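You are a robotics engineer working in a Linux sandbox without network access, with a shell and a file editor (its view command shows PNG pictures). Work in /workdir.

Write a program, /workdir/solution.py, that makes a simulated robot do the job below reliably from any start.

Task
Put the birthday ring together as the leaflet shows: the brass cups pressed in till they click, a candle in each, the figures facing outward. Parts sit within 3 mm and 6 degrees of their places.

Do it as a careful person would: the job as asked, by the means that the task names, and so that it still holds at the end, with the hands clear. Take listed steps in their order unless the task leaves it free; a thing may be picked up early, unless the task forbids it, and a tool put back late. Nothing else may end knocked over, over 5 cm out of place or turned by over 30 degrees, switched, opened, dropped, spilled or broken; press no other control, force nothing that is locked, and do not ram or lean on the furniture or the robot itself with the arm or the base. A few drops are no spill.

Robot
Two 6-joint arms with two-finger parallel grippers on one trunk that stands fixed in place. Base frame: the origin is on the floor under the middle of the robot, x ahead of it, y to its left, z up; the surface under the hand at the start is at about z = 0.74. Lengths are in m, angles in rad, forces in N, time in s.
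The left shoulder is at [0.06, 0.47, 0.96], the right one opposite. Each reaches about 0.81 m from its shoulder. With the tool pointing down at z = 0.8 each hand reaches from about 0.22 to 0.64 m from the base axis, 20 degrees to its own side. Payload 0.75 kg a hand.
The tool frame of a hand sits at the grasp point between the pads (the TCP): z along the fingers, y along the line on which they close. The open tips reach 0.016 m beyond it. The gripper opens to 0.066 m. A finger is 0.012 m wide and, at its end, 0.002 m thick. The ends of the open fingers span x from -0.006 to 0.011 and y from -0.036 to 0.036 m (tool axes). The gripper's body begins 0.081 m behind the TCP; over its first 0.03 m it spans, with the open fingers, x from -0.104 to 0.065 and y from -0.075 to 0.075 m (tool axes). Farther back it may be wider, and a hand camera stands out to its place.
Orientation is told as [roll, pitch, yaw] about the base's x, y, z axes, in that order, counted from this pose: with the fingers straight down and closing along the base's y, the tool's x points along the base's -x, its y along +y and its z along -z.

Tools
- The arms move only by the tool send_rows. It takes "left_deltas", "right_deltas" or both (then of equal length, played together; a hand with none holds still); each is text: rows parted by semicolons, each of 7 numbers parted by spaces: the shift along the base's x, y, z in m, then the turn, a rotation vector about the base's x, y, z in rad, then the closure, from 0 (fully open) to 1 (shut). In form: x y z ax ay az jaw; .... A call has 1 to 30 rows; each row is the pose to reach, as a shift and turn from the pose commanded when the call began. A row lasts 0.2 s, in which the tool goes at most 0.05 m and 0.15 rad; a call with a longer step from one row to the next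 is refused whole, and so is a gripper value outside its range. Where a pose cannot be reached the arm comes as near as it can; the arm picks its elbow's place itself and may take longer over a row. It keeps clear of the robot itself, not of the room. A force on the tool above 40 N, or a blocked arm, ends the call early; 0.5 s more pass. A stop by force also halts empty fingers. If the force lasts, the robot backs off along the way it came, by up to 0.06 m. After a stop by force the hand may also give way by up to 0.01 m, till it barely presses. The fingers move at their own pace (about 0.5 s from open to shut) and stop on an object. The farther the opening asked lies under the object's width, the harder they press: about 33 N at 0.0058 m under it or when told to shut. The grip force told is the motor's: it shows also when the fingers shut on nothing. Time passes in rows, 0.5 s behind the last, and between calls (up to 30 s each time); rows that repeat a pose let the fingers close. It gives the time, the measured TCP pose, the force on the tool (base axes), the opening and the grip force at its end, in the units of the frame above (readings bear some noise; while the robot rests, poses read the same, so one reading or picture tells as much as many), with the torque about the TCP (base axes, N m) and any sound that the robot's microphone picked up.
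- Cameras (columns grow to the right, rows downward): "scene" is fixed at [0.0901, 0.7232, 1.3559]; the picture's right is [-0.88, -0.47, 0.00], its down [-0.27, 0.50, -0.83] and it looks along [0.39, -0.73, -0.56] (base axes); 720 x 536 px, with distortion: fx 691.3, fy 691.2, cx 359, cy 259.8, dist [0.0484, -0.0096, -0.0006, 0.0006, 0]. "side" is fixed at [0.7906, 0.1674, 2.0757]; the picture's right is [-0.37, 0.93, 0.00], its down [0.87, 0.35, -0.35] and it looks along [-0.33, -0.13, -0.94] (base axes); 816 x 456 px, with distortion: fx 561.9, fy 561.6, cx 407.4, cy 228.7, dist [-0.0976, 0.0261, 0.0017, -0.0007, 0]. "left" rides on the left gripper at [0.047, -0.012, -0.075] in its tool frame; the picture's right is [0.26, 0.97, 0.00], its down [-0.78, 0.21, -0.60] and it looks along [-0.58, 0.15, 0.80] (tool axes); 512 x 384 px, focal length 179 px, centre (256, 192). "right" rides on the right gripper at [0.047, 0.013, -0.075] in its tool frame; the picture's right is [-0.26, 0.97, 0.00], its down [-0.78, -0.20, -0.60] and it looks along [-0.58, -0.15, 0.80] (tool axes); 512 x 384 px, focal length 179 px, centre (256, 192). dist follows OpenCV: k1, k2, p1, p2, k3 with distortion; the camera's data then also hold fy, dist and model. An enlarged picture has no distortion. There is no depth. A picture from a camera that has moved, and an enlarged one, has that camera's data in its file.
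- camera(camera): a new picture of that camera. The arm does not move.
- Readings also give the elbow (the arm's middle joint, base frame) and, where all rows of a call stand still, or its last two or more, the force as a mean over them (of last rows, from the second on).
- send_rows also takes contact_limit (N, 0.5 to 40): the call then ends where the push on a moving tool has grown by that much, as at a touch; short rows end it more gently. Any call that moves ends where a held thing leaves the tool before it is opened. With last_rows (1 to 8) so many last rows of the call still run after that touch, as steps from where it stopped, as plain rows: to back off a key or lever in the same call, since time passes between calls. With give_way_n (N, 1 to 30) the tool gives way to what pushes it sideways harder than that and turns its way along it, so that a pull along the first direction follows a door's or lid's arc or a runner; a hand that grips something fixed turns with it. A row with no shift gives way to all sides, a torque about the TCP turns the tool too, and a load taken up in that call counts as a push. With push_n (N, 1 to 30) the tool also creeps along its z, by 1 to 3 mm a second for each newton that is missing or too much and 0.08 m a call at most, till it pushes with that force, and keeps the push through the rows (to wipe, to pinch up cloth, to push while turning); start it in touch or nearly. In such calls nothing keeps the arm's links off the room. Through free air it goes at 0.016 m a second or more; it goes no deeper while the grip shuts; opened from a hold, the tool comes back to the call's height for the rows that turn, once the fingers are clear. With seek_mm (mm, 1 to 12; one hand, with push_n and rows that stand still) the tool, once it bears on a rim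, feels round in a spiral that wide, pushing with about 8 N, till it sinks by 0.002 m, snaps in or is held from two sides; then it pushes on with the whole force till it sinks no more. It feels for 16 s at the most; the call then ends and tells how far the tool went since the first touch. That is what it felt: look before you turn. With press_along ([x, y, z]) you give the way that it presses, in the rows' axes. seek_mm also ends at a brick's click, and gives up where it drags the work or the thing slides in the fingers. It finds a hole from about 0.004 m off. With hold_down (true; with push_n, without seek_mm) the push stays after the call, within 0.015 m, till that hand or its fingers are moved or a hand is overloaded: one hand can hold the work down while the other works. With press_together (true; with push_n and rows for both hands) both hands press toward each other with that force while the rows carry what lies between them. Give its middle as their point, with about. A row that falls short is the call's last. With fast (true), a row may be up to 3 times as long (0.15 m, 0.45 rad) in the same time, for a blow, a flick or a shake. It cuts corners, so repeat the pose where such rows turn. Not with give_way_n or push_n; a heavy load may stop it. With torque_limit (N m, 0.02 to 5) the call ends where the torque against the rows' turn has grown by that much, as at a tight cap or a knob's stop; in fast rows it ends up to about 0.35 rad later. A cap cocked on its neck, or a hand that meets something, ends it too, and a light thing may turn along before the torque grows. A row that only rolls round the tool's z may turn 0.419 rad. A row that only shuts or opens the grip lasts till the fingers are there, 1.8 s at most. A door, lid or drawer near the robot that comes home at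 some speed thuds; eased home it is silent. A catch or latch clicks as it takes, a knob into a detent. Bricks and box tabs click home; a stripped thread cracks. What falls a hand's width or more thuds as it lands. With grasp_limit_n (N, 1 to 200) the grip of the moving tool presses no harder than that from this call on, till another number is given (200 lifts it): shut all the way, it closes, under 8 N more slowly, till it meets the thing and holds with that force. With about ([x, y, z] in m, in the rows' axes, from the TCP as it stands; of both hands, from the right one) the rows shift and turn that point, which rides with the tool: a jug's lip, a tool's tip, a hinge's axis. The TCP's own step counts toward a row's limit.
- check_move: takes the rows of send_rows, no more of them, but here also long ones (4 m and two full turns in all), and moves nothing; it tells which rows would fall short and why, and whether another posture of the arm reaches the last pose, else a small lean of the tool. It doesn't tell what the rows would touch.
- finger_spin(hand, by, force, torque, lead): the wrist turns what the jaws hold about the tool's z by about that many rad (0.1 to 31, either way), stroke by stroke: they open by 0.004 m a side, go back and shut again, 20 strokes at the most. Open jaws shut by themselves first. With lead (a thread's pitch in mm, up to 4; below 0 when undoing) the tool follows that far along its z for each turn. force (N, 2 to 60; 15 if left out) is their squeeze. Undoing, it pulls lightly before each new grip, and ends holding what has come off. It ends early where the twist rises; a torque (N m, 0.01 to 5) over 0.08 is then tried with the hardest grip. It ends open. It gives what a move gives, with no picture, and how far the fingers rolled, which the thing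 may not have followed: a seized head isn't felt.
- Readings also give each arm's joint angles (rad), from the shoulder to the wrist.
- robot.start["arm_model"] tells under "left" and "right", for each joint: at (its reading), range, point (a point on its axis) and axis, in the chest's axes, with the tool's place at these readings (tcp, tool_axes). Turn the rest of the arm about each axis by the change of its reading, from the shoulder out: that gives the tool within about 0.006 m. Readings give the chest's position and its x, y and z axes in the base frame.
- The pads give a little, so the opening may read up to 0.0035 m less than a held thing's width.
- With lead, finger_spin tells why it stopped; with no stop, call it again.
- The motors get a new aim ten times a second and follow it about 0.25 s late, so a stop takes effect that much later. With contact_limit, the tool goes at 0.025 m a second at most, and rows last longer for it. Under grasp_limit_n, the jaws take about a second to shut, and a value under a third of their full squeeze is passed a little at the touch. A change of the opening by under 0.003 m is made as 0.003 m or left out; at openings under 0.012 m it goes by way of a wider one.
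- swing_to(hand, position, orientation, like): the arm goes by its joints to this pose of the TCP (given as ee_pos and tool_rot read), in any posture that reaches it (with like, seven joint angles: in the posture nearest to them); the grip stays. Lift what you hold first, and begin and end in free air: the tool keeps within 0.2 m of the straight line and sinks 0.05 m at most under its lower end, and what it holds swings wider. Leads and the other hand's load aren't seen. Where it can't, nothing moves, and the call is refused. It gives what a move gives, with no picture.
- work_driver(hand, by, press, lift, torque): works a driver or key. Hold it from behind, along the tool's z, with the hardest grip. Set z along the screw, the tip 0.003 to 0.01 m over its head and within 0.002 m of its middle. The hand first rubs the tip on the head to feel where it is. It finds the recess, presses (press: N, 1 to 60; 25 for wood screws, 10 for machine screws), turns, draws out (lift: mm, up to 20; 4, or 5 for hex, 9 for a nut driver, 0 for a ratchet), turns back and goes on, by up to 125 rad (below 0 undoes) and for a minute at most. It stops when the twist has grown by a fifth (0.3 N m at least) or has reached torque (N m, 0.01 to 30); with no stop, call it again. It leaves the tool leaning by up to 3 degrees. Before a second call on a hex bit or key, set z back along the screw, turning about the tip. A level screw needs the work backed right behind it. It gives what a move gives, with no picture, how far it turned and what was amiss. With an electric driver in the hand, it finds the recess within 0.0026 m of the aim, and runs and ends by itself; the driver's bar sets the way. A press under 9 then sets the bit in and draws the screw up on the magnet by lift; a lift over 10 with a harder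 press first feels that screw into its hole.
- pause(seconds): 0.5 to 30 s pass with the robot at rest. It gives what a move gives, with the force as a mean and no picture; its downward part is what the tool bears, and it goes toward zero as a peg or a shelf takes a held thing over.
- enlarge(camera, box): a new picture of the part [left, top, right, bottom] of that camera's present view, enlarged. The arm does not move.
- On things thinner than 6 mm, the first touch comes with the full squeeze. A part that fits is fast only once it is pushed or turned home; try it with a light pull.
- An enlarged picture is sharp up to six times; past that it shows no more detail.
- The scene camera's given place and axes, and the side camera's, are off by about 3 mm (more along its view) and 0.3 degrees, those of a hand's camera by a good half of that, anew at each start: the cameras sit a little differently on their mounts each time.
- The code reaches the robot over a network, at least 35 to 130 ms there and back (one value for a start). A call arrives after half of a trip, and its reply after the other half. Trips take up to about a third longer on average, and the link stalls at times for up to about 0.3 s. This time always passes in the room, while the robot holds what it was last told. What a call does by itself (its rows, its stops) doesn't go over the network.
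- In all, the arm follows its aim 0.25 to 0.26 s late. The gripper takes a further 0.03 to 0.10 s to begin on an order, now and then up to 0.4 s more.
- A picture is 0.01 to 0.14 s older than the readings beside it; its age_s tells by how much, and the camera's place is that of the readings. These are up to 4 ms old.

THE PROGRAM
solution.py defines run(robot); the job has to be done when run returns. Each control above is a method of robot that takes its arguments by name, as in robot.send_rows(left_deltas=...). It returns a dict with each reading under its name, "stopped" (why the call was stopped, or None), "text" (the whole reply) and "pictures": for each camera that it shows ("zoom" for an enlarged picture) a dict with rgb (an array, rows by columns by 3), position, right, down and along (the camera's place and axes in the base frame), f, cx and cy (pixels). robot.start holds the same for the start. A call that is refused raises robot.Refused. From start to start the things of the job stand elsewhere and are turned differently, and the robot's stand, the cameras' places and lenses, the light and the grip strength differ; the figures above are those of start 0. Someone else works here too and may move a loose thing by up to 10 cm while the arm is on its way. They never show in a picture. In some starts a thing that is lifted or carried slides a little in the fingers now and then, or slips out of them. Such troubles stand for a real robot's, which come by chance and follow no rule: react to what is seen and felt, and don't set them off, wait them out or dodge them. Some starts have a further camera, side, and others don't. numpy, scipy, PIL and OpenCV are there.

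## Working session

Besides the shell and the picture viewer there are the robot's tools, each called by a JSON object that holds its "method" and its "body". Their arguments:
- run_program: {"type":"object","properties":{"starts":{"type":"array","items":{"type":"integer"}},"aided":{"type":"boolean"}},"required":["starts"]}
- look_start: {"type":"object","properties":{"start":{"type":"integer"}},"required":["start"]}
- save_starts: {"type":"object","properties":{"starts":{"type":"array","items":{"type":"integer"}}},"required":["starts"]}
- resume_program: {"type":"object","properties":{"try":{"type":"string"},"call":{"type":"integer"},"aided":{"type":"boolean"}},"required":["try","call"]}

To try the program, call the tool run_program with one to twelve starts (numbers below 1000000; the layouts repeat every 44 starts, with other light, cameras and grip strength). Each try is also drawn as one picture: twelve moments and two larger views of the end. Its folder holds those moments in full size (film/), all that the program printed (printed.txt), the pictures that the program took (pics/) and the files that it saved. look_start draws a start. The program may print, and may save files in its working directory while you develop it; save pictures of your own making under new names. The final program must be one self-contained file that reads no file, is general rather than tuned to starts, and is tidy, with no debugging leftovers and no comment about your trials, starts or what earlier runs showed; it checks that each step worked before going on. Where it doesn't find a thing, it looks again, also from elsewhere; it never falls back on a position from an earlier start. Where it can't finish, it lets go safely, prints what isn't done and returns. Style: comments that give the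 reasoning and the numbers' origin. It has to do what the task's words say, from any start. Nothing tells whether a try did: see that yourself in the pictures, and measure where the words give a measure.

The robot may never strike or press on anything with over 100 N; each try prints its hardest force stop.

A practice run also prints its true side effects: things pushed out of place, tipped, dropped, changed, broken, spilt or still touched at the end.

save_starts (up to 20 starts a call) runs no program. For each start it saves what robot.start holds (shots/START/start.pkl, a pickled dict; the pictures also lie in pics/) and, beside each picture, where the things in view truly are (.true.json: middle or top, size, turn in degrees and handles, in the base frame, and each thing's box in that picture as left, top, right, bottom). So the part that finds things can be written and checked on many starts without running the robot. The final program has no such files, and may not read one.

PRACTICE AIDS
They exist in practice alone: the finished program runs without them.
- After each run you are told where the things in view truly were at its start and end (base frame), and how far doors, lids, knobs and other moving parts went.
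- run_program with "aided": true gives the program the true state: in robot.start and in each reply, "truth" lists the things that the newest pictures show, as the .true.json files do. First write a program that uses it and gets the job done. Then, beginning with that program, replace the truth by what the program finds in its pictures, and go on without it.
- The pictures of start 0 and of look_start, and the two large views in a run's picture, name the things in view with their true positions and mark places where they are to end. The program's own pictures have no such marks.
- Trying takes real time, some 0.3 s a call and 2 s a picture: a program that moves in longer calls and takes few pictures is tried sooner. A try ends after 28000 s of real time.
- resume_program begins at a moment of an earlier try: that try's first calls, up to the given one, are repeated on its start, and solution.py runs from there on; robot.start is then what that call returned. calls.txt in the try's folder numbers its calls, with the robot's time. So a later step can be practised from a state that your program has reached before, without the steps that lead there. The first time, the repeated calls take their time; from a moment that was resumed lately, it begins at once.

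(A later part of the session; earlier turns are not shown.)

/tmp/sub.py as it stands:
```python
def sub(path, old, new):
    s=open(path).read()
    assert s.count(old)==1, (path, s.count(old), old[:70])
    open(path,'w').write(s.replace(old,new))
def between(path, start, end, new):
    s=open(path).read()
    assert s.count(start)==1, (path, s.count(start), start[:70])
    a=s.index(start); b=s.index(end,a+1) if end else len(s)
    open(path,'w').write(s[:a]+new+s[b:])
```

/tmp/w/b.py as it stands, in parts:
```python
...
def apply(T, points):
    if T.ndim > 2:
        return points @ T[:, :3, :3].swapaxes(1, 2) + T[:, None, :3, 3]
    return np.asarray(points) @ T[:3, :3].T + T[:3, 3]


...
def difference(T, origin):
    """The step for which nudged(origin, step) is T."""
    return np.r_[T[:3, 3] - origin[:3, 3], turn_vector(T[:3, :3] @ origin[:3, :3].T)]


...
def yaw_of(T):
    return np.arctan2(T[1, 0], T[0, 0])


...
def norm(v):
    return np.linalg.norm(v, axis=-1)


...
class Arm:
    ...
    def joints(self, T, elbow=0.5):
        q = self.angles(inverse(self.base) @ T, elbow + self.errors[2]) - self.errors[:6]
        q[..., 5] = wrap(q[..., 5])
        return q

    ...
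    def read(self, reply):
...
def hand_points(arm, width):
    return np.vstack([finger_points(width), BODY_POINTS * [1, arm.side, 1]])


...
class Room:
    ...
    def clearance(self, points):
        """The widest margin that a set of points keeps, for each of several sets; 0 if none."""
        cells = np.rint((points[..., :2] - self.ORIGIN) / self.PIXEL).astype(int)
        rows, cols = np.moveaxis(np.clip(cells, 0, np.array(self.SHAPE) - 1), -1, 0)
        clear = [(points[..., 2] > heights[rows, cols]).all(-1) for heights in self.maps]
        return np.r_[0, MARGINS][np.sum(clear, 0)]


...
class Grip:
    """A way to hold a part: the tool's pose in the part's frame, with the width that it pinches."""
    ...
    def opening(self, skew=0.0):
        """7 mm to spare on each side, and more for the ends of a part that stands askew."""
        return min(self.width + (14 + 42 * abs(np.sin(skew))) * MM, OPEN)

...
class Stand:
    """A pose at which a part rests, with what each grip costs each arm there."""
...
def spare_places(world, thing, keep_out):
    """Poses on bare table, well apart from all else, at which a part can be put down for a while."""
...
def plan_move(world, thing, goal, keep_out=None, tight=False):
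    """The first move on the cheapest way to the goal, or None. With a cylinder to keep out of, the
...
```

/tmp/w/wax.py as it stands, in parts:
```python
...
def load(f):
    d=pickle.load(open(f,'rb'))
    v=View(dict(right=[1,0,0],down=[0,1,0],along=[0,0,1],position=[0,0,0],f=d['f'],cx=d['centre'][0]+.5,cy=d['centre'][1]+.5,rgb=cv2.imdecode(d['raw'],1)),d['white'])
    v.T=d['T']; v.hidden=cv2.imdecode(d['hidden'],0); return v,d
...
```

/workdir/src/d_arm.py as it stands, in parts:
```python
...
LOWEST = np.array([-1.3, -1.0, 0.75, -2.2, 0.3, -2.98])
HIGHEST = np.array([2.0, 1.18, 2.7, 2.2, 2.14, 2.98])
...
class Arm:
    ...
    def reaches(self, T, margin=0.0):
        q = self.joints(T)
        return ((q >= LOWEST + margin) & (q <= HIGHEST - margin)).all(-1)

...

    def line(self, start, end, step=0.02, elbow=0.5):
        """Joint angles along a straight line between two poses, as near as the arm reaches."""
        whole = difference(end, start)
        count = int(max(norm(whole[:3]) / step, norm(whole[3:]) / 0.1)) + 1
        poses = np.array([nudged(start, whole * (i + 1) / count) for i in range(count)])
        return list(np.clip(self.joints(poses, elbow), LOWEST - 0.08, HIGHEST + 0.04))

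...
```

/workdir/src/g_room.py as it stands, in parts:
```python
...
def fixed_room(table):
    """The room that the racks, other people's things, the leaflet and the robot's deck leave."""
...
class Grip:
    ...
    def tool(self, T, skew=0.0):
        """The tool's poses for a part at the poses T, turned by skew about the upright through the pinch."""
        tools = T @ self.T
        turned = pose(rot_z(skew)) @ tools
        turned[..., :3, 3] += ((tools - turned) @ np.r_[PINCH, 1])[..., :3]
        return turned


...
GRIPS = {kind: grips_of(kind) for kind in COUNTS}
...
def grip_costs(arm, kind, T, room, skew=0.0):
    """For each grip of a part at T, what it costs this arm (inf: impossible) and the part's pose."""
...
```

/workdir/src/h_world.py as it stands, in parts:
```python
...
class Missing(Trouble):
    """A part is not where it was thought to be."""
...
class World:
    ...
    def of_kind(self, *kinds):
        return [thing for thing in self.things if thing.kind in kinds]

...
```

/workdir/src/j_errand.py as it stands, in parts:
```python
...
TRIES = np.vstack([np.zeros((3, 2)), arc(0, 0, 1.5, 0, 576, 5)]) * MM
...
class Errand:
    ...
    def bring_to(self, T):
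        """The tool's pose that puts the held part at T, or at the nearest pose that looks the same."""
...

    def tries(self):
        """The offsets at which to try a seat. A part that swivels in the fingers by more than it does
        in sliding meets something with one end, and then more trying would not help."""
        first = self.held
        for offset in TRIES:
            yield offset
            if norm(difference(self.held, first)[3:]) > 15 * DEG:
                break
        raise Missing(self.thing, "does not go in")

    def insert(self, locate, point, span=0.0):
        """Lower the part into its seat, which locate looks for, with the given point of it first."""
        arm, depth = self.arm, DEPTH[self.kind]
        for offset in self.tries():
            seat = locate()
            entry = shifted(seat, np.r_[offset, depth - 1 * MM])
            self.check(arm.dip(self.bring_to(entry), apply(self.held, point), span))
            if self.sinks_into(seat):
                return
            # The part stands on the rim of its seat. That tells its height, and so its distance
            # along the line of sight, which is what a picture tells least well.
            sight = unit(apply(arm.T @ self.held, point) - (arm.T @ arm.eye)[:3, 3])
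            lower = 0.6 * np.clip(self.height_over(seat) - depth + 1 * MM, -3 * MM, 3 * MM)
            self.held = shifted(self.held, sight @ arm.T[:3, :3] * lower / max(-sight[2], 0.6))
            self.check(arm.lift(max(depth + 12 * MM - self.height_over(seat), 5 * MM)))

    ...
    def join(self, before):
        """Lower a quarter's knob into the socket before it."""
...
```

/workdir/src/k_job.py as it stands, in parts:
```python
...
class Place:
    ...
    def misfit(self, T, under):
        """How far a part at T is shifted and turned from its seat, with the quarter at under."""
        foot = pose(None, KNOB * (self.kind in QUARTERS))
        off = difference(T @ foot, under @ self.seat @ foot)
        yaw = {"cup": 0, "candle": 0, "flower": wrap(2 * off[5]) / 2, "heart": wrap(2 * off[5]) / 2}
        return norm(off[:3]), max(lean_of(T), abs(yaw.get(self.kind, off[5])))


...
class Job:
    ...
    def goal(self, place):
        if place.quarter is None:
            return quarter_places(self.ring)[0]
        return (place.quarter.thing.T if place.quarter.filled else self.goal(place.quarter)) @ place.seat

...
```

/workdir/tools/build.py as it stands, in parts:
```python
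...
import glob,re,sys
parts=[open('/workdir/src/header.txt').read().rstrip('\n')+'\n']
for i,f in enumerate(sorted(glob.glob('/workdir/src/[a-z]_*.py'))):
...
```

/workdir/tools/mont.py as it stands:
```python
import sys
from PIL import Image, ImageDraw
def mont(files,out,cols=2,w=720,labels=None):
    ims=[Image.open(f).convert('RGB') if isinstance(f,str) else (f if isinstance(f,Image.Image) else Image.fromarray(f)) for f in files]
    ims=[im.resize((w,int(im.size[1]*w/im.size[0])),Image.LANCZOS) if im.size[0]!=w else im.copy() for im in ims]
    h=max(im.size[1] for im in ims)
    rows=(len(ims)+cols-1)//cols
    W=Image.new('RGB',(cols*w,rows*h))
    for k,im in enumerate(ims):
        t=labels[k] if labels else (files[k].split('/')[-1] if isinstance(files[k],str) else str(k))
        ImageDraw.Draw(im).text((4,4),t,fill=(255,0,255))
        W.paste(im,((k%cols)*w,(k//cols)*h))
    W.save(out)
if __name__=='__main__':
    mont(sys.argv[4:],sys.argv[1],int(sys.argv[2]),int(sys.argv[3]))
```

```bash
cd /workdir; grep -n -A14 'STEP call 675' runs/059_start362/log.txt | cut -c1-200; awk '$1>=673 && $1<=690' runs/059_start362/plays.txt | cut -c1-200; cat src/g_room.py | sed -n 75,179p
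```

```text
287:STEP call 675 t 1062 a heart in the red quarter ring [371.8  14.2] -120
288-  pick heart right lean 45 w 42.0 final False SKEW -14 [ 726.6 -269.4] -> [ 305. -145.] elbow 0.56 1.82 
289-   fit o123 heart 0.99/171 [ -0.9  -2.6  -0.    0.2  -0.1 -29.9]
290-MOVED 683 heart figure [0.779, -0.288, 0.75] tilt 99 from belief 56 mm
291-PRINT Looking again, since the heart slipped out of the fingers.
292-GIVE UP holds False w 0.0
293-FIND AGAIN heart call 685
294-   find heart 3 [97 97 0.761,-0.284,0.751 t99] [73 41 0.677,-0.130,0.747 t70] [63 19 0.767,-0.302,0.740 t0]
295-   find blue 18 [87 88 0.444,-0.028,0.740 t0] [46 18 0.399,-0.079,0.740 t0]
296-   find green 18 [89 86 0.413,0.085,0.740 t0] [47 12 0.798,-0.453,0.740 t0]
297-   find yellow 18 [89 87 0.302,0.055,0.740 t0]
298-   find red 18 [93 88 0.332,-0.058,0.740 t0] [46 39 0.292,-0.004,0.740 t0]
299-SURVEY heart 0.761,-0.284 y-91 LYING
300-STEP call 761 t 1203 a heart in the red quarter ring [372.7  13.7] -120
301-PRINT Looking again, since no hand can bring the heart to its place.
673 r set_jaw 1 q [ 823  982  870  159 1119 2509] aim-q [  0 -27  -6  -1   1   0] tcp [453.4  -0.2 795.8] F [-4.5, -4.2, -0.1] w 26.3
674 r follow 8 q [ 824  923  867  151 1190 2520] aim-q [  0 -57  -4  -1  -2   6] tcp [450.5  -3.7 830.5] F [-1.4, -2.7, -8.0] w 26.3
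678 r follow 24 q [ 161 1020  913  708  717 2094] aim-q [ -1   0 -20   8   3   3] tcp [ 717.  -280.6  810.8] F [-6.8, -1.1, 4.9] w 65.9
680 r follow 5 q [ 165 1071  917  754  659 2060] aim-q [  4 -11   5  12 -11  -9] tcp [ 717.8 -279.7  781.2] F [2.7, -0.3, 3.9] w 65.9
681 r nudge 1 q [ 165 1071  924  746  645 2065] aim-q [  1 -60   8   9  -8  -5] tcp [ 718.2 -281.9  779.1] F [22.6, 3.5, -9.5] w 65.9
682 r nudge 1 q [ 165 1060  931  757  649 2069] aim-q [  1 -55   4  13  -2  -3] tcp [ 718.1 -280.8  784.7] F [13.6, 2.5, -7.8] w 65.9
683 r set_jaw 1 q [ 165 1058  931  757  656 2074] aim-q [  1 -53   3  13  -9  -8] tcp [ 717.2 -280.1  785.6] F [-1.7, 2.0, -5.5] w 0.0
684 r set_jaw 1 q [ 165 1057  932  769  654 2063] aim-q [  1 -53   2   0  -8   3] tcp [ 717.5 -279.2  786.6] F [4.3, 0.6, -0.5] w 65.9
685 r follow 8 q [ 164  990  930  705  712 2140] aim-q [  2 -59   5  -1  -5   6] tcp [ 717.2 -279.2  824.7] F [16.1, 2.0, -8.0] w 65.9
687 r follow 15 q [ 293  517 1507  -30  459 2449] aim-q [  2 -49   7   2  -8  -4] tcp [ 633.  -299.3  901. ] F [20.3, 4.6, -3.5] w 65.9
        rows, cols = np.moveaxis(np.clip(cells, 0, np.array(self.SHAPE) - 1), -1, 0)
        clear = [(points[..., 2] > heights[rows, cols]).all(-1) for heights in self.maps]
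        return np.r_[0, MARGINS][np.sum(clear, 0)]


def fixed_room(table):
    """The room that the racks, other people's things, the leaflet and the robot's deck leave."""
    cylinders = [table.columns]
    if table.leaflet is not None:
        u, v = np.meshgrid(spaced(-LEAFLET_SIZE[0] / 2, LEAFLET_SIZE[0] / 2, 4 * MM),
                           spaced(0, LEAFLET_SIZE[1], 8 * MM))
        face = apply(table.leaflet, np.c_[u.ravel(), v.ravel(), np.zeros(u.size)])
        cylinders.append(np.insert(face, 2, 3 * MM, axis=1))
    return Room(np.vstack(cylinders))


# ---------------------------------------------------------------- grips

PINCH = np.array([2.5, 0.0, 8.0]) * MM     # where the pads press, in the tool frame


class Grip:
    """A way to hold a part: the tool's pose in the part's frame, with the width that it pinches."""

    def __init__(self, point, yaw, lean, width, cost=0.0, back=0.0):
        R = rot_z(yaw) @ rot_y(lean * DEG) @ DOWN
        self.T = pose(R, np.asarray(point) * MM - R @ PINCH - R[:, 2] * back * MM)
        self.width, self.lean = width * MM, lean
        # A leaning hand hides more of the work, and its errors grow.
        self.cost = cost + (min(abs(lean), 70) / 20) ** 2

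    def opening(self, skew=0.0):
        """7 mm to spare on each side, and more for the ends of a part that stands askew."""
        return min(self.width + (14 + 42 * abs(np.sin(skew))) * MM, OPEN)

    def tool(self, T, skew=0.0):
        """The tool's poses for a part at the poses T, turned by skew about the upright through the pinch."""
        tools = T @ self.T
        turned = pose(rot_z(skew)) @ tools
        turned[..., :3, 3] += ((tools - turned) @ np.r_[PINCH, 1])[..., :3]
        return turned


def grips_of(kind):
    """Grips lean only about the line on which the fingers close, so the pads stay flat on the part."""
    leans = (0, 8, -8, 16, -16, 24, -24, 32, -32, 40, -40)
    if kind in QUARTERS:
        return [Grip((82 * np.sin(at * DEG), 82 * np.cos(at * DEG) - 82, 11.5), yaw - at * DEG, lean, 44,
                     (at / 25) ** 2)
                for at in (0, 14, -14, 28, -28) for yaw in (0, np.pi) for lean in leans + (48, -48)]
    # The steep grips take a part that lies on its side. Up to 54 degrees they can also set it on
    # its foot; the others only move it to where those reach it.
    steep = tuple(side * lean for lean in (45, 54, 72, 90, 108, 126) for side in (1, -1))
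    if kind == "cup":
        return ([Grip((0, 0, 24), 0, lean, 25) for lean in leans]
                + [Grip((0, 0, 23), 0, lean, 25) for lean in steep + (135, -135)])
    if kind == "candle":
        return ([Grip((0, 0, 55), 0, lean, 12) for lean in leans]
                + [Grip((0, 0, 50), 0, lean, 12, back=6) for lean in steep])
    yaws = (0, np.pi) if kind == "five" else (0,)
    height, widest, across = {"five": (48, 36, 25), "flower": (42, 35.6, 39), "heart": (36, 37.5, 42)}[kind]
    return ([Grip((0, 0, height), yaw, lean, 12) for yaw in yaws for lean in leans + (48, -48)]
            + [Grip((0, 0, widest), yaw + np.pi / 2, lean, across, 3, back=5)
               for yaw in yaws for lean in steep + (0, 20, -20, 35, -35)])


GRIPS = {kind: grips_of(kind) for kind in COUNTS}


def twins(kind, T):
    """The poses in which a part looks as it does at T."""
    if kind in QUARTERS or kind == "five":
        return T[None]
    # Round parts are counted from a level y axis, along which fingers can close on a lying one.
    first = np.arctan2(-T[2, 1], -T[2, 0]) if kind not in FIGURES and abs(T[2, 2]) < 0.9 else 0.0
    angles = first + np.arange(0, 360, 180 if kind in FIGURES else 15) * DEG
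    return np.array([T @ pose(rot_z(angle)) for angle in angles])


def grip_costs(arm, kind, T, room, skew=0.0):
    """For each grip of a part at T, what it costs this arm (inf: impossible) and the part's pose."""
    poses = twins(kind, T)
    costs, chosen = np.full(len(GRIPS[kind]), np.inf), [T] * len(GRIPS[kind])
    shapes = {}
    for i, grip in enumerate(GRIPS[kind]):
        tools, opening = grip.tool(poses, skew), grip.opening(skew)
        raised = tools + pose(None, UP * 0.05) - np.eye(4)
        index = np.flatnonzero((np.abs(tools[:, 2, 1]) < 0.35) & (tools[:, 2, 2] < -np.cos(56 * DEG)))
        index = index[arm.reaches(tools[index], 0.03) & arm.reaches(raised[index], -0.06)]
        # The pads are 12 mm wide, so the wider the part, the less askew they can take it.
        if len(index) == 0 or abs(skew) > np.arctan(12 * MM / grip.width):
            continue
        if opening not in shapes:
            shapes[opening] = hand_points(arm, opening)
        points = apply(tools[index], shapes[opening])
        heights = points[..., 2] - TABLE
        clearance = room.clearance(points) * (heights.min(1) > -MM) * (heights[:, -len(BODY_POINTS):].min(1) > 6 * MM)
        q = arm.joints(tools[index])
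        # Clearance counts most; then an elbow neither stretched nor folded, a straight wrist and level fingers.
        cost = ((9 * MM / np.maximum(clearance, 1e-6)) ** 2 + (np.maximum(1.15 - q[:, 2], 0) / 0.2) ** 2
                + (np.maximum(EASY_ELBOW - q[:, 2], 0) / 0.05) ** 2 + (np.maximum(q[:, 2] - 2.1, 0) / 0.3) ** 2
                + 0.5 * q[:, 3] ** 2 + 0.3 * (q[:, 5] / 2) ** 2 + (tools[index, 2, 1] / 0.1) ** 2)
        if clearance.max() > 0:
            costs[i], chosen[i] = cost.min(), poses[index[cost.argmin()]]
    return costs, chosen
```

```bash
cd /workdir; cat > /tmp/w/far.py <<'E'
import sys,pickle,glob
sys.path[:0]=['/workdir/src','/workdir/tools']
from k_job import *
np.set_printoptions(precision=2,suppress=True,linewidth=200)
for run,kind in (('059_start362','heart'),('059_start350','five')):
    job=pickle.load(open(sorted(glob.glob(f'/workdir/runs/{run}/j*.pkl'),key=lambda s:int(s.split('/j')[1][:-4]))[0],'rb')); w=job.world; w.fixed=fixed_room(w.table)
    th=w.of_kind(kind)[0]; arm=w.arms[0]; d=th.T[:2,3]-arm.shoulder[:2]
    print(run,th.T[:3,3],'dist %.3f radial %.0f yaw %.0f'%(norm(d),np.arctan2(d[1],d[0])/DEG,yaw_of(th.T)/DEG))
    print('  near:',[(t.kind,round(norm(t.T[:2,3]-th.T[:2,3]),3)) for t in w.things if t is not th and norm(t.T[:2,3]-th.T[:2,3])<.12])
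    room=w.room(th)
    for skew in (0,7,-7,14,-14,25,-25,32,-32,40,-40):
        c,P=grip_costs(arm,kind,th.T,room,skew*DEG)
        print('  skew',skew,[(g.lean,round(g.width*1e3),round(c[i],1),round(arm.joints(g.tool(P[i],skew*DEG))[2],2)) for i,g in enumerate(GRIPS[kind]) if np.isfinite(c[i])])
E
python3 /tmp/w/far.py | sed 's/np.float64//g'; rm -f /tmp/m.png; python3 tools/mont.py /tmp/m.png 2 600 runs/059_start362/o123*.jpg runs/059_start350/pics/000_scene.png; sed -n 1,74p src/g_room.py
```

```text
059_start362 [ 0.73 -0.27  0.74] dist 0.696 radial 17 yaw 150
  near: []
  skew 0 []
  skew 7 []
  skew -7 [(54, 42, (2.9), (0.9)), (-54, 42, (3.2), (0.88))]
  skew 14 []
  skew -14 [(45, 42, (3.6), (0.89)), (-45, 42, (4.3), (0.86)), (54, 42, (2.6), (1.02)), (-54, 42, (2.6), (1.01))]
  skew 25 []
  skew -25 []
  skew 32 []
  skew -32 []
  skew 40 []
  skew -40 []
059_start350 [ 0.69 -0.26  0.74] dist 0.669 radial 19 yaw 163
  near: []
  skew 0 []
  skew 7 []
  skew -7 [(45, 25, (8.8), (0.79)), (54, 25, (3.2), (0.88)), (-54, 25, (3.5), (0.87))]
  skew 14 []
  skew -14 [(45, 25, (2.2), (0.94)), (54, 25, (2.4), (1.03)), (-45, 25, (2.0), (0.92)), (-54, 25, (2.5), (1.02))]
  skew 25 []
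  skew -25 [(45, 25, (1.9), (1.1)), (54, 25, (10.0), (1.21)), (35, 25, (2.3), (0.93)), (-45, 25, (1.1), (1.08)), (-54, 25, (10.0), (1.19)), (-35, 25, (2.4), (0.9))]
  skew 32 []
  skew -32 []
  skew 40 [(-40, 12, (36.0), (1.15))]
  skew -40 []
from f_table import *


# ---------------------------------------------------------------- room for the hands

MARGINS = np.array([1.5, 3, 5, 8, 12, 18]) * MM
# Front edge and top of the slab on which the arms stand. The top is taken 10 mm too high, since
# a sinking hand aims that far under itself and the robot will not aim into its own body.
DECK = (0.177, 0.843)
# The gripper's body as boxes in the right tool's frame (mm), measured in pictures of it: the
# fingers' rail, the camera, the second camera's case and the wrist.
BODY = [((-28, 28), (-75, 75), (-106, -81)), ((20, 65), (2, 24), (-88, -64)),
        ((-110, -25), (-22, 22), (-142, -95)), ((-30, 30), (-25, 25), (-200, -106))]


def spaced(low, high, step=8.0):
    return np.linspace(low, high, int(np.ceil((high - low) / step)) + 1)


def box_points(*spans):
    """Points on the faces of a box, closer together than a candle is thick."""
    points = np.stack(np.meshgrid(*(spaced(*span) for span in spans)), -1).reshape(-1, 3)
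    return points[((points == points.min(0)) | (points == points.max(0))).any(1)]


BODY_POINTS = np.vstack([box_points(*box) for box in BODY]) * MM


def finger_points(width):
    points = []
    for z in spaced(FINGER[0, 0], FINGER[-1, 0], 5.5):
        x0, x1, y0, y1 = (np.interp(z, FINGER[:, 0], column) for column in FINGER.T[1:])
        points.append(box_points((x0, x1), (y0, y1), (z, z)) * MM + [0, width / 2, 0])
    return np.vstack(points + [p * [1, -1, 1] for p in points])


def hand_points(arm, width):
    return np.vstack([finger_points(width), BODY_POINTS * [1, arm.side, 1]])


def part_points(kind):
    return np.vstack([corners(kind)[::2], CORES[kind]])


class Room:
    """Heights of all that stands on the table, one map for each margin by which it is grown.

    Everything counts as solid down to the table, so a pose that is clear can be reached from above.
    """

    ORIGIN, SHAPE, PIXEL = np.array([0.0, -0.75]), (640, 1000), 1.5 * MM

    def __init__(self, cylinders=np.zeros((0, 4)), base=None, deck=DECK[1]):
        self.maps = np.zeros((len(MARGINS), *self.SHAPE), np.float32)
        cylinders = cylinders[np.argsort(cylinders[:, 3])]
        centres = np.rint((cylinders[:, :2] - self.ORIGIN) / self.PIXEL * 8).astype(int).tolist()
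        for heights, margin in zip(self.maps, MARGINS):
            for (row, column), (_, _, radius, top) in zip(centres, cylinders):
                cv2.circle(heights, (column, row), int((radius + margin) / self.PIXEL * 8),
                           top + margin, -1, shift=3)
            rows = int((DECK[0] + margin) / self.PIXEL) + 1
            heights[:rows] = np.maximum(heights[:rows], deck + margin)
        if base is not None:
            np.maximum(self.maps, base.maps, out=self.maps)

    def tightened(self):
        """The room with 3 mm off every side of every thing, which is about what the maps overstate."""
        room = Room()
        room.maps = ndimage.grey_erosion(self.maps, (1, 5, 5))
        return room

    def clearance(self, points):
        """The widest margin that a set of points keeps, for each of several sets; 0 if none."""
        cells = np.rint((points[..., :2] - self.ORIGIN) / self.PIXEL).astype(int)
```

View /tmp/m.png

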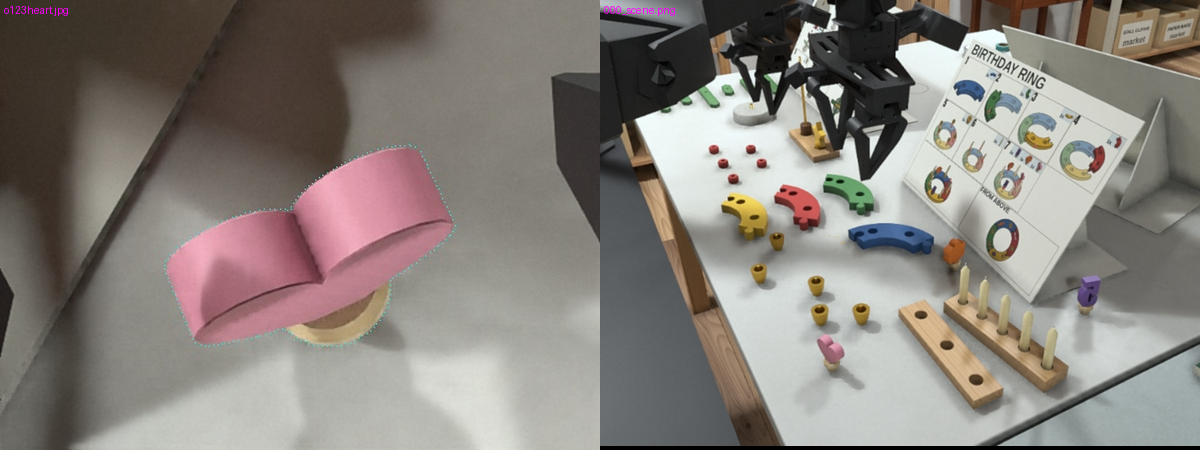

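```bash
cd /workdir; cat > /tmp/w/far2.py <<'E'
import sys,pickle,glob,re
sys.path[:0]=['/workdir/src','/workdir/tools']
from k_job import *
import time
np.set_printoptions(precision=3,suppress=True,linewidth=200)
for run,kind in [('059_start%d'%s,k) for s,k in ((362,'heart'),(318,'heart'),(406,'heart'),(350,'five'),(394,'five'),(438,'five'))]:
    L=open(f'/workdir/runs/{run}/log.txt').read()
    m=re.search(r'STEP call (\d+) t \d+ a %s in.*\n(?:.*\n)*?  (pick %s .*)'%(kind,kind),L)
    job=pickle.load(open(f'/workdir/runs/{run}/j{m.group(1)}.pkl','rb')); w=job.world; w.fixed=fixed_room(w.table)
    th=w.of_kind(kind)[0]; print(run,m.group(2))
    room=w.room(th); goal=job.goal([p for p in job.places if p.kind==kind][0])
    stands=[Stand(w,kind,T,room) for T in spare_places(w,th,None)]
    C=np.array([s.costs[0] for s in stands])
    for skew in (0,-7,-14):
        s=Stand(w,kind,th.T,room,0,skew*DEG)
        print('  ',skew,[(g.lean,round(s.costs[0,i],1),round(w.arms[0].joints(g.tool(s.poses[0][i],skew*DEG))[2],2),'ends',np.isfinite(C[:,i]).sum(),round(C[:,i].min(),1)) for i,g in enumerate(GRIPS[kind]) if np.isfinite(s.costs[0,i])])
    mv=plan_move(w,th,goal); print('   ->',mv and (mv.grip.lean,round(mv.grip.width*1e3),round(mv.skew/DEG),mv.end[:2,3]))
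E
python3 /tmp/w/far2.py | sed 's/np.float64//g;s/np.int64//g;s/(\([-0-9.inf]*\))/\1/g'
```

```text
059_start362 pick heart right lean 45 w 42.0 final False SKEW -14 [ 726.6 -269.4] -> [ 305. -145.] elbow 0.56 1.82 
   0 []
   -7 [(54, 8.1, 0.9, 'ends', 8, 6.7), (-54, 8.3, 0.88, 'ends', 12, 6.3)]
   -14 [(45, 7.7, 0.89, 'ends', 12, 4.7), (-45, 8.3, 0.86, 'ends', 12, 4.9), (54, 7.7, 1.02, 'ends', 8, 6.7), (-54, 7.8, 1.01, 'ends', 12, 6.3)]
   -> (45, 42, -14, array([ 0.305, -0.145]))
059_start318 pick heart right lean 54 w 42.0 final False SKEW -7 [ 724.9 -269.8] -> [ 290. -130.] elbow 0.79 1.81 
   0 []
   -7 [(45, 10.7, 0.82, 'ends', 12, 4.7), (-45, 13.0, 0.79, 'ends', 12, 4.9), (54, 7.6, 0.95, 'ends', 10, 6.2), (-54, 7.7, 0.93, 'ends', 12, 6.2)]
   -14 [(45, 7.1, 0.93, 'ends', 12, 4.7), (-45, 7.2, 0.9, 'ends', 12, 4.9), (54, 7.5, 1.06, 'ends', 10, 6.2), (-54, 7.6, 1.04, 'ends', 12, 6.2)]
   -> (54, 42, -7, array([ 0.29, -0.13]))
059_start406 pick heart right lean -54 w 42.0 final False SKEW -7 [ 725.2 -269.6] -> [ 305. -145.] elbow 0.80 1.79 
   0 []
   -7 [(45, 9.6, 0.83, 'ends', 12, 4.7), (-45, 11.6, 0.8, 'ends', 12, 4.9), (54, 7.4, 0.96, 'ends', 8, 6.7), (-54, 7.5, 0.95, 'ends', 12, 6.3)]
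   -14 [(45, 7.0, 0.94, 'ends', 12, 4.7), (-45, 7.1, 0.91, 'ends', 12, 4.9), (54, 7.5, 1.07, 'ends', 8, 6.7), (-54, 7.5, 1.05, 'ends', 12, 6.3)]
   -> (-54, 42, -7, array([ 0.305, -0.145]))
059_start350 pick five right lean -35 w 25.0 final False SKEW -25 [ 694.4 -257.4] -> [365. 125.] elbow 0.50 1.01 
   0 []
   -7 [(45, 12.5, 0.79, 'ends', 0, inf), (54, 8.0, 0.88, 'ends', 0, inf), (-54, 8.3, 0.87, 'ends', 0, inf)]
   -14 [(45, 5.9, 0.94, 'ends', 0, inf), (54, 6.5, 1.03, 'ends', 0, inf), (-45, 6.1, 0.92, 'ends', 0, inf), (-54, 6.6, 1.02, 'ends', 0, inf)]
   -> (-35, 25, -25, array([0.365, 0.125]))
059_start394 pick five right lean -35 w 25.0 final False SKEW -25 [ 694.8 -255.6] -> [350. -25.] elbow 0.50 1.26 
   0 []
   -7 []
   -14 [(45, 7.2, 0.92, 'ends', 0, inf), (54, 9.7, 1.01, 'ends', 0, inf), (-45, 6.4, 0.9, 'ends', 0, inf), (-54, 6.8, 1.0, 'ends', 0, inf)]
   -> (-35, 25, -25, array([ 0.35 , -0.025]))
059_start438 pick five right lean -35 w 25.0 final False SKEW -25 [ 694.8 -257.1] -> [365. 125.] elbow 0.50 0.99 
   0 []
   -7 []
   -14 [(-45, 7.0, 0.87, 'ends', 0, inf), (-54, 7.0, 0.97, 'ends', 0, inf), (45, 6.5, 0.89, 'ends', 0, inf), (54, 6.8, 0.99, 'ends', 0, inf)]
   -> (-35, 25, -25, array([0.365, 0.125]))
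```

```bash
cd /workdir; cat > /tmp/w/far3.py <<'E'
import sys,pickle,glob,re
sys.path[:0]=['/workdir/src','/workdir/tools']
from k_job import *
np.set_printoptions(precision=2,suppress=True,linewidth=200)
for run,kind in [('059_start%d'%s,k) for s,k in ((362,'heart'),(318,'heart'),(406,'heart'),(350,'five'),(394,'five'),(438,'five'))]:
    L=open(f'/workdir/runs/{run}/log.txt').read()
    m=re.search(r'STEP call (\d+) t \d+ a %s in.*\n(?:.*\n)*?  (pick %s .*)'%(kind,kind),L)
    job=pickle.load(open(f'/workdir/runs/{run}/j{m.group(1)}.pkl','rb')); w=job.world; w.fixed=fixed_room(w.table)
    th=w.of_kind(kind)[0]; print(run); arm=w.arms[0]; room=w.room(th)
    widest,across={"five": (36, 25), "heart": (37.5, 42)}[kind]
    for lean in (54,60,66):
      out=[]
      for sg in (1,-1):
        for skew in (0,-7):
            best=None
            for yaw in (0,np.pi):
                g=Grip((0,0,widest),yaw+np.pi/2,sg*lean,across,3,back=5); T=g.tool(th.T[None],skew*DEG)[0]; q=arm.joints(T)
                pts=apply(T,hand_points(arm,g.opening(skew*DEG)))
                if best is None or q[2]>best[0][2]: best=(q,room.clearance(pts),pts[-len(BODY_POINTS):,2].min()-TABLE,T[2,0])
            out.append('%s s%d el %.2f p %.2f sh %.2f cl %2.0f h %3.0f'%('cam_dn' if best[3]<0 else 'cam_up',skew,best[0][2],best[0][4],best[0][1],best[1]*1e3,best[2]*1e3))
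      print('  ',lean,' | '.join(out))
E
python3 /tmp/w/far3.py
```

```text
059_start362
   54 cam_up s0 el 0.72 p 0.91 sh 1.20 cl  8 h  10 | cam_up s-7 el 0.90 p 0.75 sh 1.12 cl 12 h  10 | cam_dn s0 el 0.71 p 0.91 sh 1.20 cl  8 h  32 | cam_dn s-7 el 0.88 p 0.75 sh 1.12 cl 12 h  32
   60 cam_up s0 el 0.78 p 0.90 sh 1.21 cl  2 h  -6 | cam_up s-7 el 0.95 p 0.75 sh 1.13 cl 12 h  -6 | cam_dn s0 el 0.77 p 0.90 sh 1.21 cl  3 h  22 | cam_dn s-7 el 0.94 p 0.75 sh 1.12 cl 12 h  22
   66 cam_up s0 el 0.81 p 0.92 sh 1.23 cl  2 h -21 | cam_up s-7 el 0.99 p 0.79 sh 1.15 cl 12 h -21 | cam_dn s0 el 0.81 p 0.92 sh 1.22 cl  2 h  12 | cam_dn s-7 el 0.98 p 0.78 sh 1.14 cl 12 h  12
059_start318
   54 cam_up s0 el 0.79 p 0.85 sh 1.18 cl 12 h  10 | cam_up s-7 el 0.95 p 0.70 sh 1.10 cl 12 h  10 | cam_dn s0 el 0.78 p 0.86 sh 1.18 cl 12 h  32 | cam_dn s-7 el 0.93 p 0.70 sh 1.10 cl 12 h  32
   60 cam_up s0 el 0.85 p 0.85 sh 1.19 cl  8 h  -6 | cam_up s-7 el 1.00 p 0.71 sh 1.11 cl 12 h  -6 | cam_dn s0 el 0.84 p 0.85 sh 1.18 cl  8 h  22 | cam_dn s-7 el 0.99 p 0.71 sh 1.11 cl 12 h  22
   66 cam_up s0 el 0.87 p 0.88 sh 1.21 cl 12 h -21 | cam_up s-7 el 1.03 p 0.75 sh 1.14 cl 12 h -21 | cam_dn s0 el 0.87 p 0.88 sh 1.20 cl  8 h  12 | cam_dn s-7 el 1.03 p 0.75 sh 1.13 cl 12 h  12
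059_start406
   54 cam_up s0 el 0.82 p 0.83 sh 1.16 cl  8 h  10 | cam_up s-7 el 0.96 p 0.68 sh 1.10 cl 12 h  10 | cam_dn s0 el 0.80 p 0.84 sh 1.16 cl  8 h  32 | cam_dn s-7 el 0.95 p 0.68 sh 1.10 cl 12 h  32
   60 cam_up s0 el 0.87 p 0.83 sh 1.17 cl  8 h  -6 | cam_up s-7 el 1.02 p 0.69 sh 1.10 cl 12 h  -6 | cam_dn s0 el 0.86 p 0.83 sh 1.17 cl  8 h  22 | cam_dn s-7 el 1.01 p 0.69 sh 1.10 cl 12 h  22
   66 cam_up s0 el 0.90 p 0.86 sh 1.19 cl  8 h -21 | cam_up s-7 el 1.05 p 0.73 sh 1.13 cl 12 h -21 | cam_dn s0 el 0.90 p 0.86 sh 1.19 cl  8 h  12 | cam_dn s-7 el 1.04 p 0.73 sh 1.12 cl 12 h  12
059_start350
   54 cam_up s0 el 0.67 p 1.09 sh 1.24 cl 18 h   8 | cam_up s-7 el 0.88 p 0.93 sh 1.14 cl 18 h   8 | cam_dn s0 el 0.66 p 1.09 sh 1.24 cl 18 h  31 | cam_dn s-7 el 0.87 p 0.93 sh 1.14 cl 18 h  31
   60 cam_up s0 el 0.70 p 1.10 sh 1.26 cl 12 h  -7 | cam_up s-7 el 0.92 p 0.94 sh 1.16 cl 18 h  -7 | cam_dn s0 el 0.69 p 1.10 sh 1.26 cl 18 h  20 | cam_dn s-7 el 0.91 p 0.94 sh 1.15 cl 18 h  20
   66 cam_up s0 el 0.70 p 1.13 sh 1.29 cl 12 h -23 | cam_up s-7 el 0.93 p 0.98 sh 1.19 cl 18 h -23 | cam_dn s0 el 0.70 p 1.12 sh 1.29 cl 12 h  10 | cam_dn s-7 el 0.93 p 0.98 sh 1.18 cl 18 h  10
059_start394
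   54 cam_up s0 el 0.63 p 1.12 sh 1.26 cl 12 h   8 | cam_up s-7 el 0.85 p 0.95 sh 1.15 cl 18 h   8 | cam_dn s0 el 0.61 p 1.12 sh 1.26 cl 18 h  31 | cam_dn s-7 el 0.84 p 0.95 sh 1.15 cl 18 h  31
   60 cam_up s0 el 0.65 p 1.12 sh 1.28 cl 12 h  -7 | cam_up s-7 el 0.89 p 0.96 sh 1.17 cl 18 h  -7 | cam_dn s0 el 0.65 p 1.12 sh 1.28 cl 12 h  20 | cam_dn s-7 el 0.88 p 0.96 sh 1.17 cl 18 h  20
   66 cam_up s0 el 0.66 p 1.15 sh 1.32 cl  8 h -23 | cam_up s-7 el 0.90 p 1.00 sh 1.20 cl 18 h -23 | cam_dn s0 el 0.66 p 1.15 sh 1.31 cl  8 h  10 | cam_dn s-7 el 0.90 p 1.00 sh 1.19 cl 18 h  10
059_start438
   54 cam_up s0 el 0.57 p 1.15 sh 1.29 cl 12 h   8 | cam_up s-7 el 0.82 p 0.98 sh 1.17 cl 18 h   8 | cam_dn s0 el 0.56 p 1.16 sh 1.29 cl 18 h  31 | cam_dn s-7 el 0.81 p 0.98 sh 1.17 cl 18 h  31
   60 cam_up s0 el 0.60 p 1.16 sh 1.31 cl  8 h  -7 | cam_up s-7 el 0.85 p 0.99 sh 1.19 cl 18 h  -7 | cam_dn s0 el 0.59 p 1.16 sh 1.30 cl 12 h  20 | cam_dn s-7 el 0.84 p 0.99 sh 1.18 cl 18 h  20
   66 cam_up s0 el 0.60 p 1.18 sh 1.34 cl  8 h -23 | cam_up s-7 el 0.86 p 1.02 sh 1.22 cl 18 h -23 | cam_dn s0 el 0.60 p 1.18 sh 1.33 cl  8 h  10 | cam_dn s-7 el 0.86 p 1.02 sh 1.21 cl 18 h  10
```

```bash
cd /workdir; rm -rf keep/src_059; cp -r src keep/src_059; cat tools/sub.py; python3 - <<'E'
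import sys; sys.path.insert(0,'/workdir/tools')
from sub import sub, between
S='/workdir/src/'
# 1. lines stay straight as far as the arm reaches
sub(S+'d_arm.py','def line(self, start, end, step=0.02, elbow=0.5):','def line(self, start, end, step=0.02, elbow=0.0):')
sub(S+'d_arm.py','''        return list(np.clip(self.joints(poses, elbow), LOWEST - 0.08, HIGHEST + 0.04))''',
'''        return list(np.clip(self.joints(poses, max(elbow, LOWEST[2] - 0.08)), LOWEST - 0.08, HIGHEST + 0.04))''')
# 2. tries end where the seat is out of reach
between(S+'j_errand.py','    def tries(self):','    def insert(self','''    def tries(self):
        """The offsets at which to try a seat. A miss may swivel the part in the fingers, which the hand has
        to make up for. Where it cannot, or where one end keeps meeting something, more trying would not help."""
        first = self.held
        for offset in TRIES:
            yield offset
            swivel = norm(difference(self.held, first)[3:])
            if swivel > 15 * DEG or not self.arm.reaches(self.bring_to(self.move.end), -0.06):
                break
        raise Missing(self.thing, "does not go in")

''')
E
grep -n "def tries" -A14 src/j_errand.py
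```

```text
def sub(path, old, new):
    s=open(path).read()
    assert s.count(old)==1, (path, s.count(old), old[:70])
    open(path,'w').write(s.replace(old,new))
def between(path, start, end, new):
    s=open(path).read()
    assert s.count(start)==1, (path, s.count(start), start[:70])
    a=s.index(start); b=s.index(end,a+1) if end else len(s)
    open(path,'w').write(s[:a]+new+s[b:])
175:    def tries(self):
176-        """The offsets at which to try a seat. A miss may swivel the part in the fingers, which the hand has
177-        to make up for. Where it cannot, or where one end keeps meeting something, more trying would not help."""
178-        first = self.held
179-        for offset in TRIES:
180-            yield offset
181-            swivel = norm(difference(self.held, first)[3:])
182-            if swivel > 15 * DEG or not self.arm.reaches(self.bring_to(self.move.end), -0.06):
183-                break
184-        raise Missing(self.thing, "does not go in")
185-
186-    def insert(self, locate, point, span=0.0):
187-        """Lower the part into its seat, which locate looks for, with the given point of it first."""
188-        arm, depth = self.arm, DEPTH[self.kind]
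189-        for offset in self.tries():
```

```bash
cd /workdir; cat > /tmp/w/jm.py <<'E'
import sys,pickle,glob,re
sys.path[:0]=['/workdir/src','/workdir/tools']
from k_job import *
np.set_printoptions(precision=1,suppress=True,linewidth=200)
A=[];B=[]
for d in sorted(glob.glob('/workdir/runs/05[69]_*')):
    L=open(d+'/log.txt').read()
    for pat,out in ((r'RING call \d+.*\nSTEP call (\d+)',A),(r'RING call \d+.*\nLOOK OVER call (\d+)',B)):
        for n in re.findall(pat,L):
            job=pickle.load(open(f'{d}/j{n}.pkl','rb')); Q=[p.thing.T for p in job.places[:4]]
            m=np.array([job.places[1].misfit(T,u) for u,T in zip(Q,Q[1:]+Q[:1])]); out.append(np.r_[m[:,0]*1e3,m[:,1].max()/DEG])
            if m[:,0].max()>.002: print(d,n,out[-1])
for X in (A,B): X=np.array(X); print(len(X),np.median(X,0),np.sort(X,0)[-2])
E
python3 /tmp/w/jm.py
```

```text
/workdir/runs/056_start272 602 [0.9 0.5 0.7 2.2 1. ]
/workdir/runs/056_start277 266 [1.2 0.4 0.5 2.8 0.9]
/workdir/runs/056_start277 495 [0.5 0.9 0.5 2.1 0.8]
/workdir/runs/056_start277 739 [0.5 0.4 0.5 2.3 0.6]
/workdir/runs/059_start353 456 [ 0.5  1.   0.7 13.6  6.9]
/workdir/runs/059_start353 927 [ 0.6  1.1  0.5 13.3  6.2]
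69 [0.6 0.6 0.7 0.9 0.6] [1.2 1.1 1.6 2.8 1.5]
22 [0.6 0.5 0.7 0.9 0.7] [1.  1.1 1.1 2.3 1.3]
```

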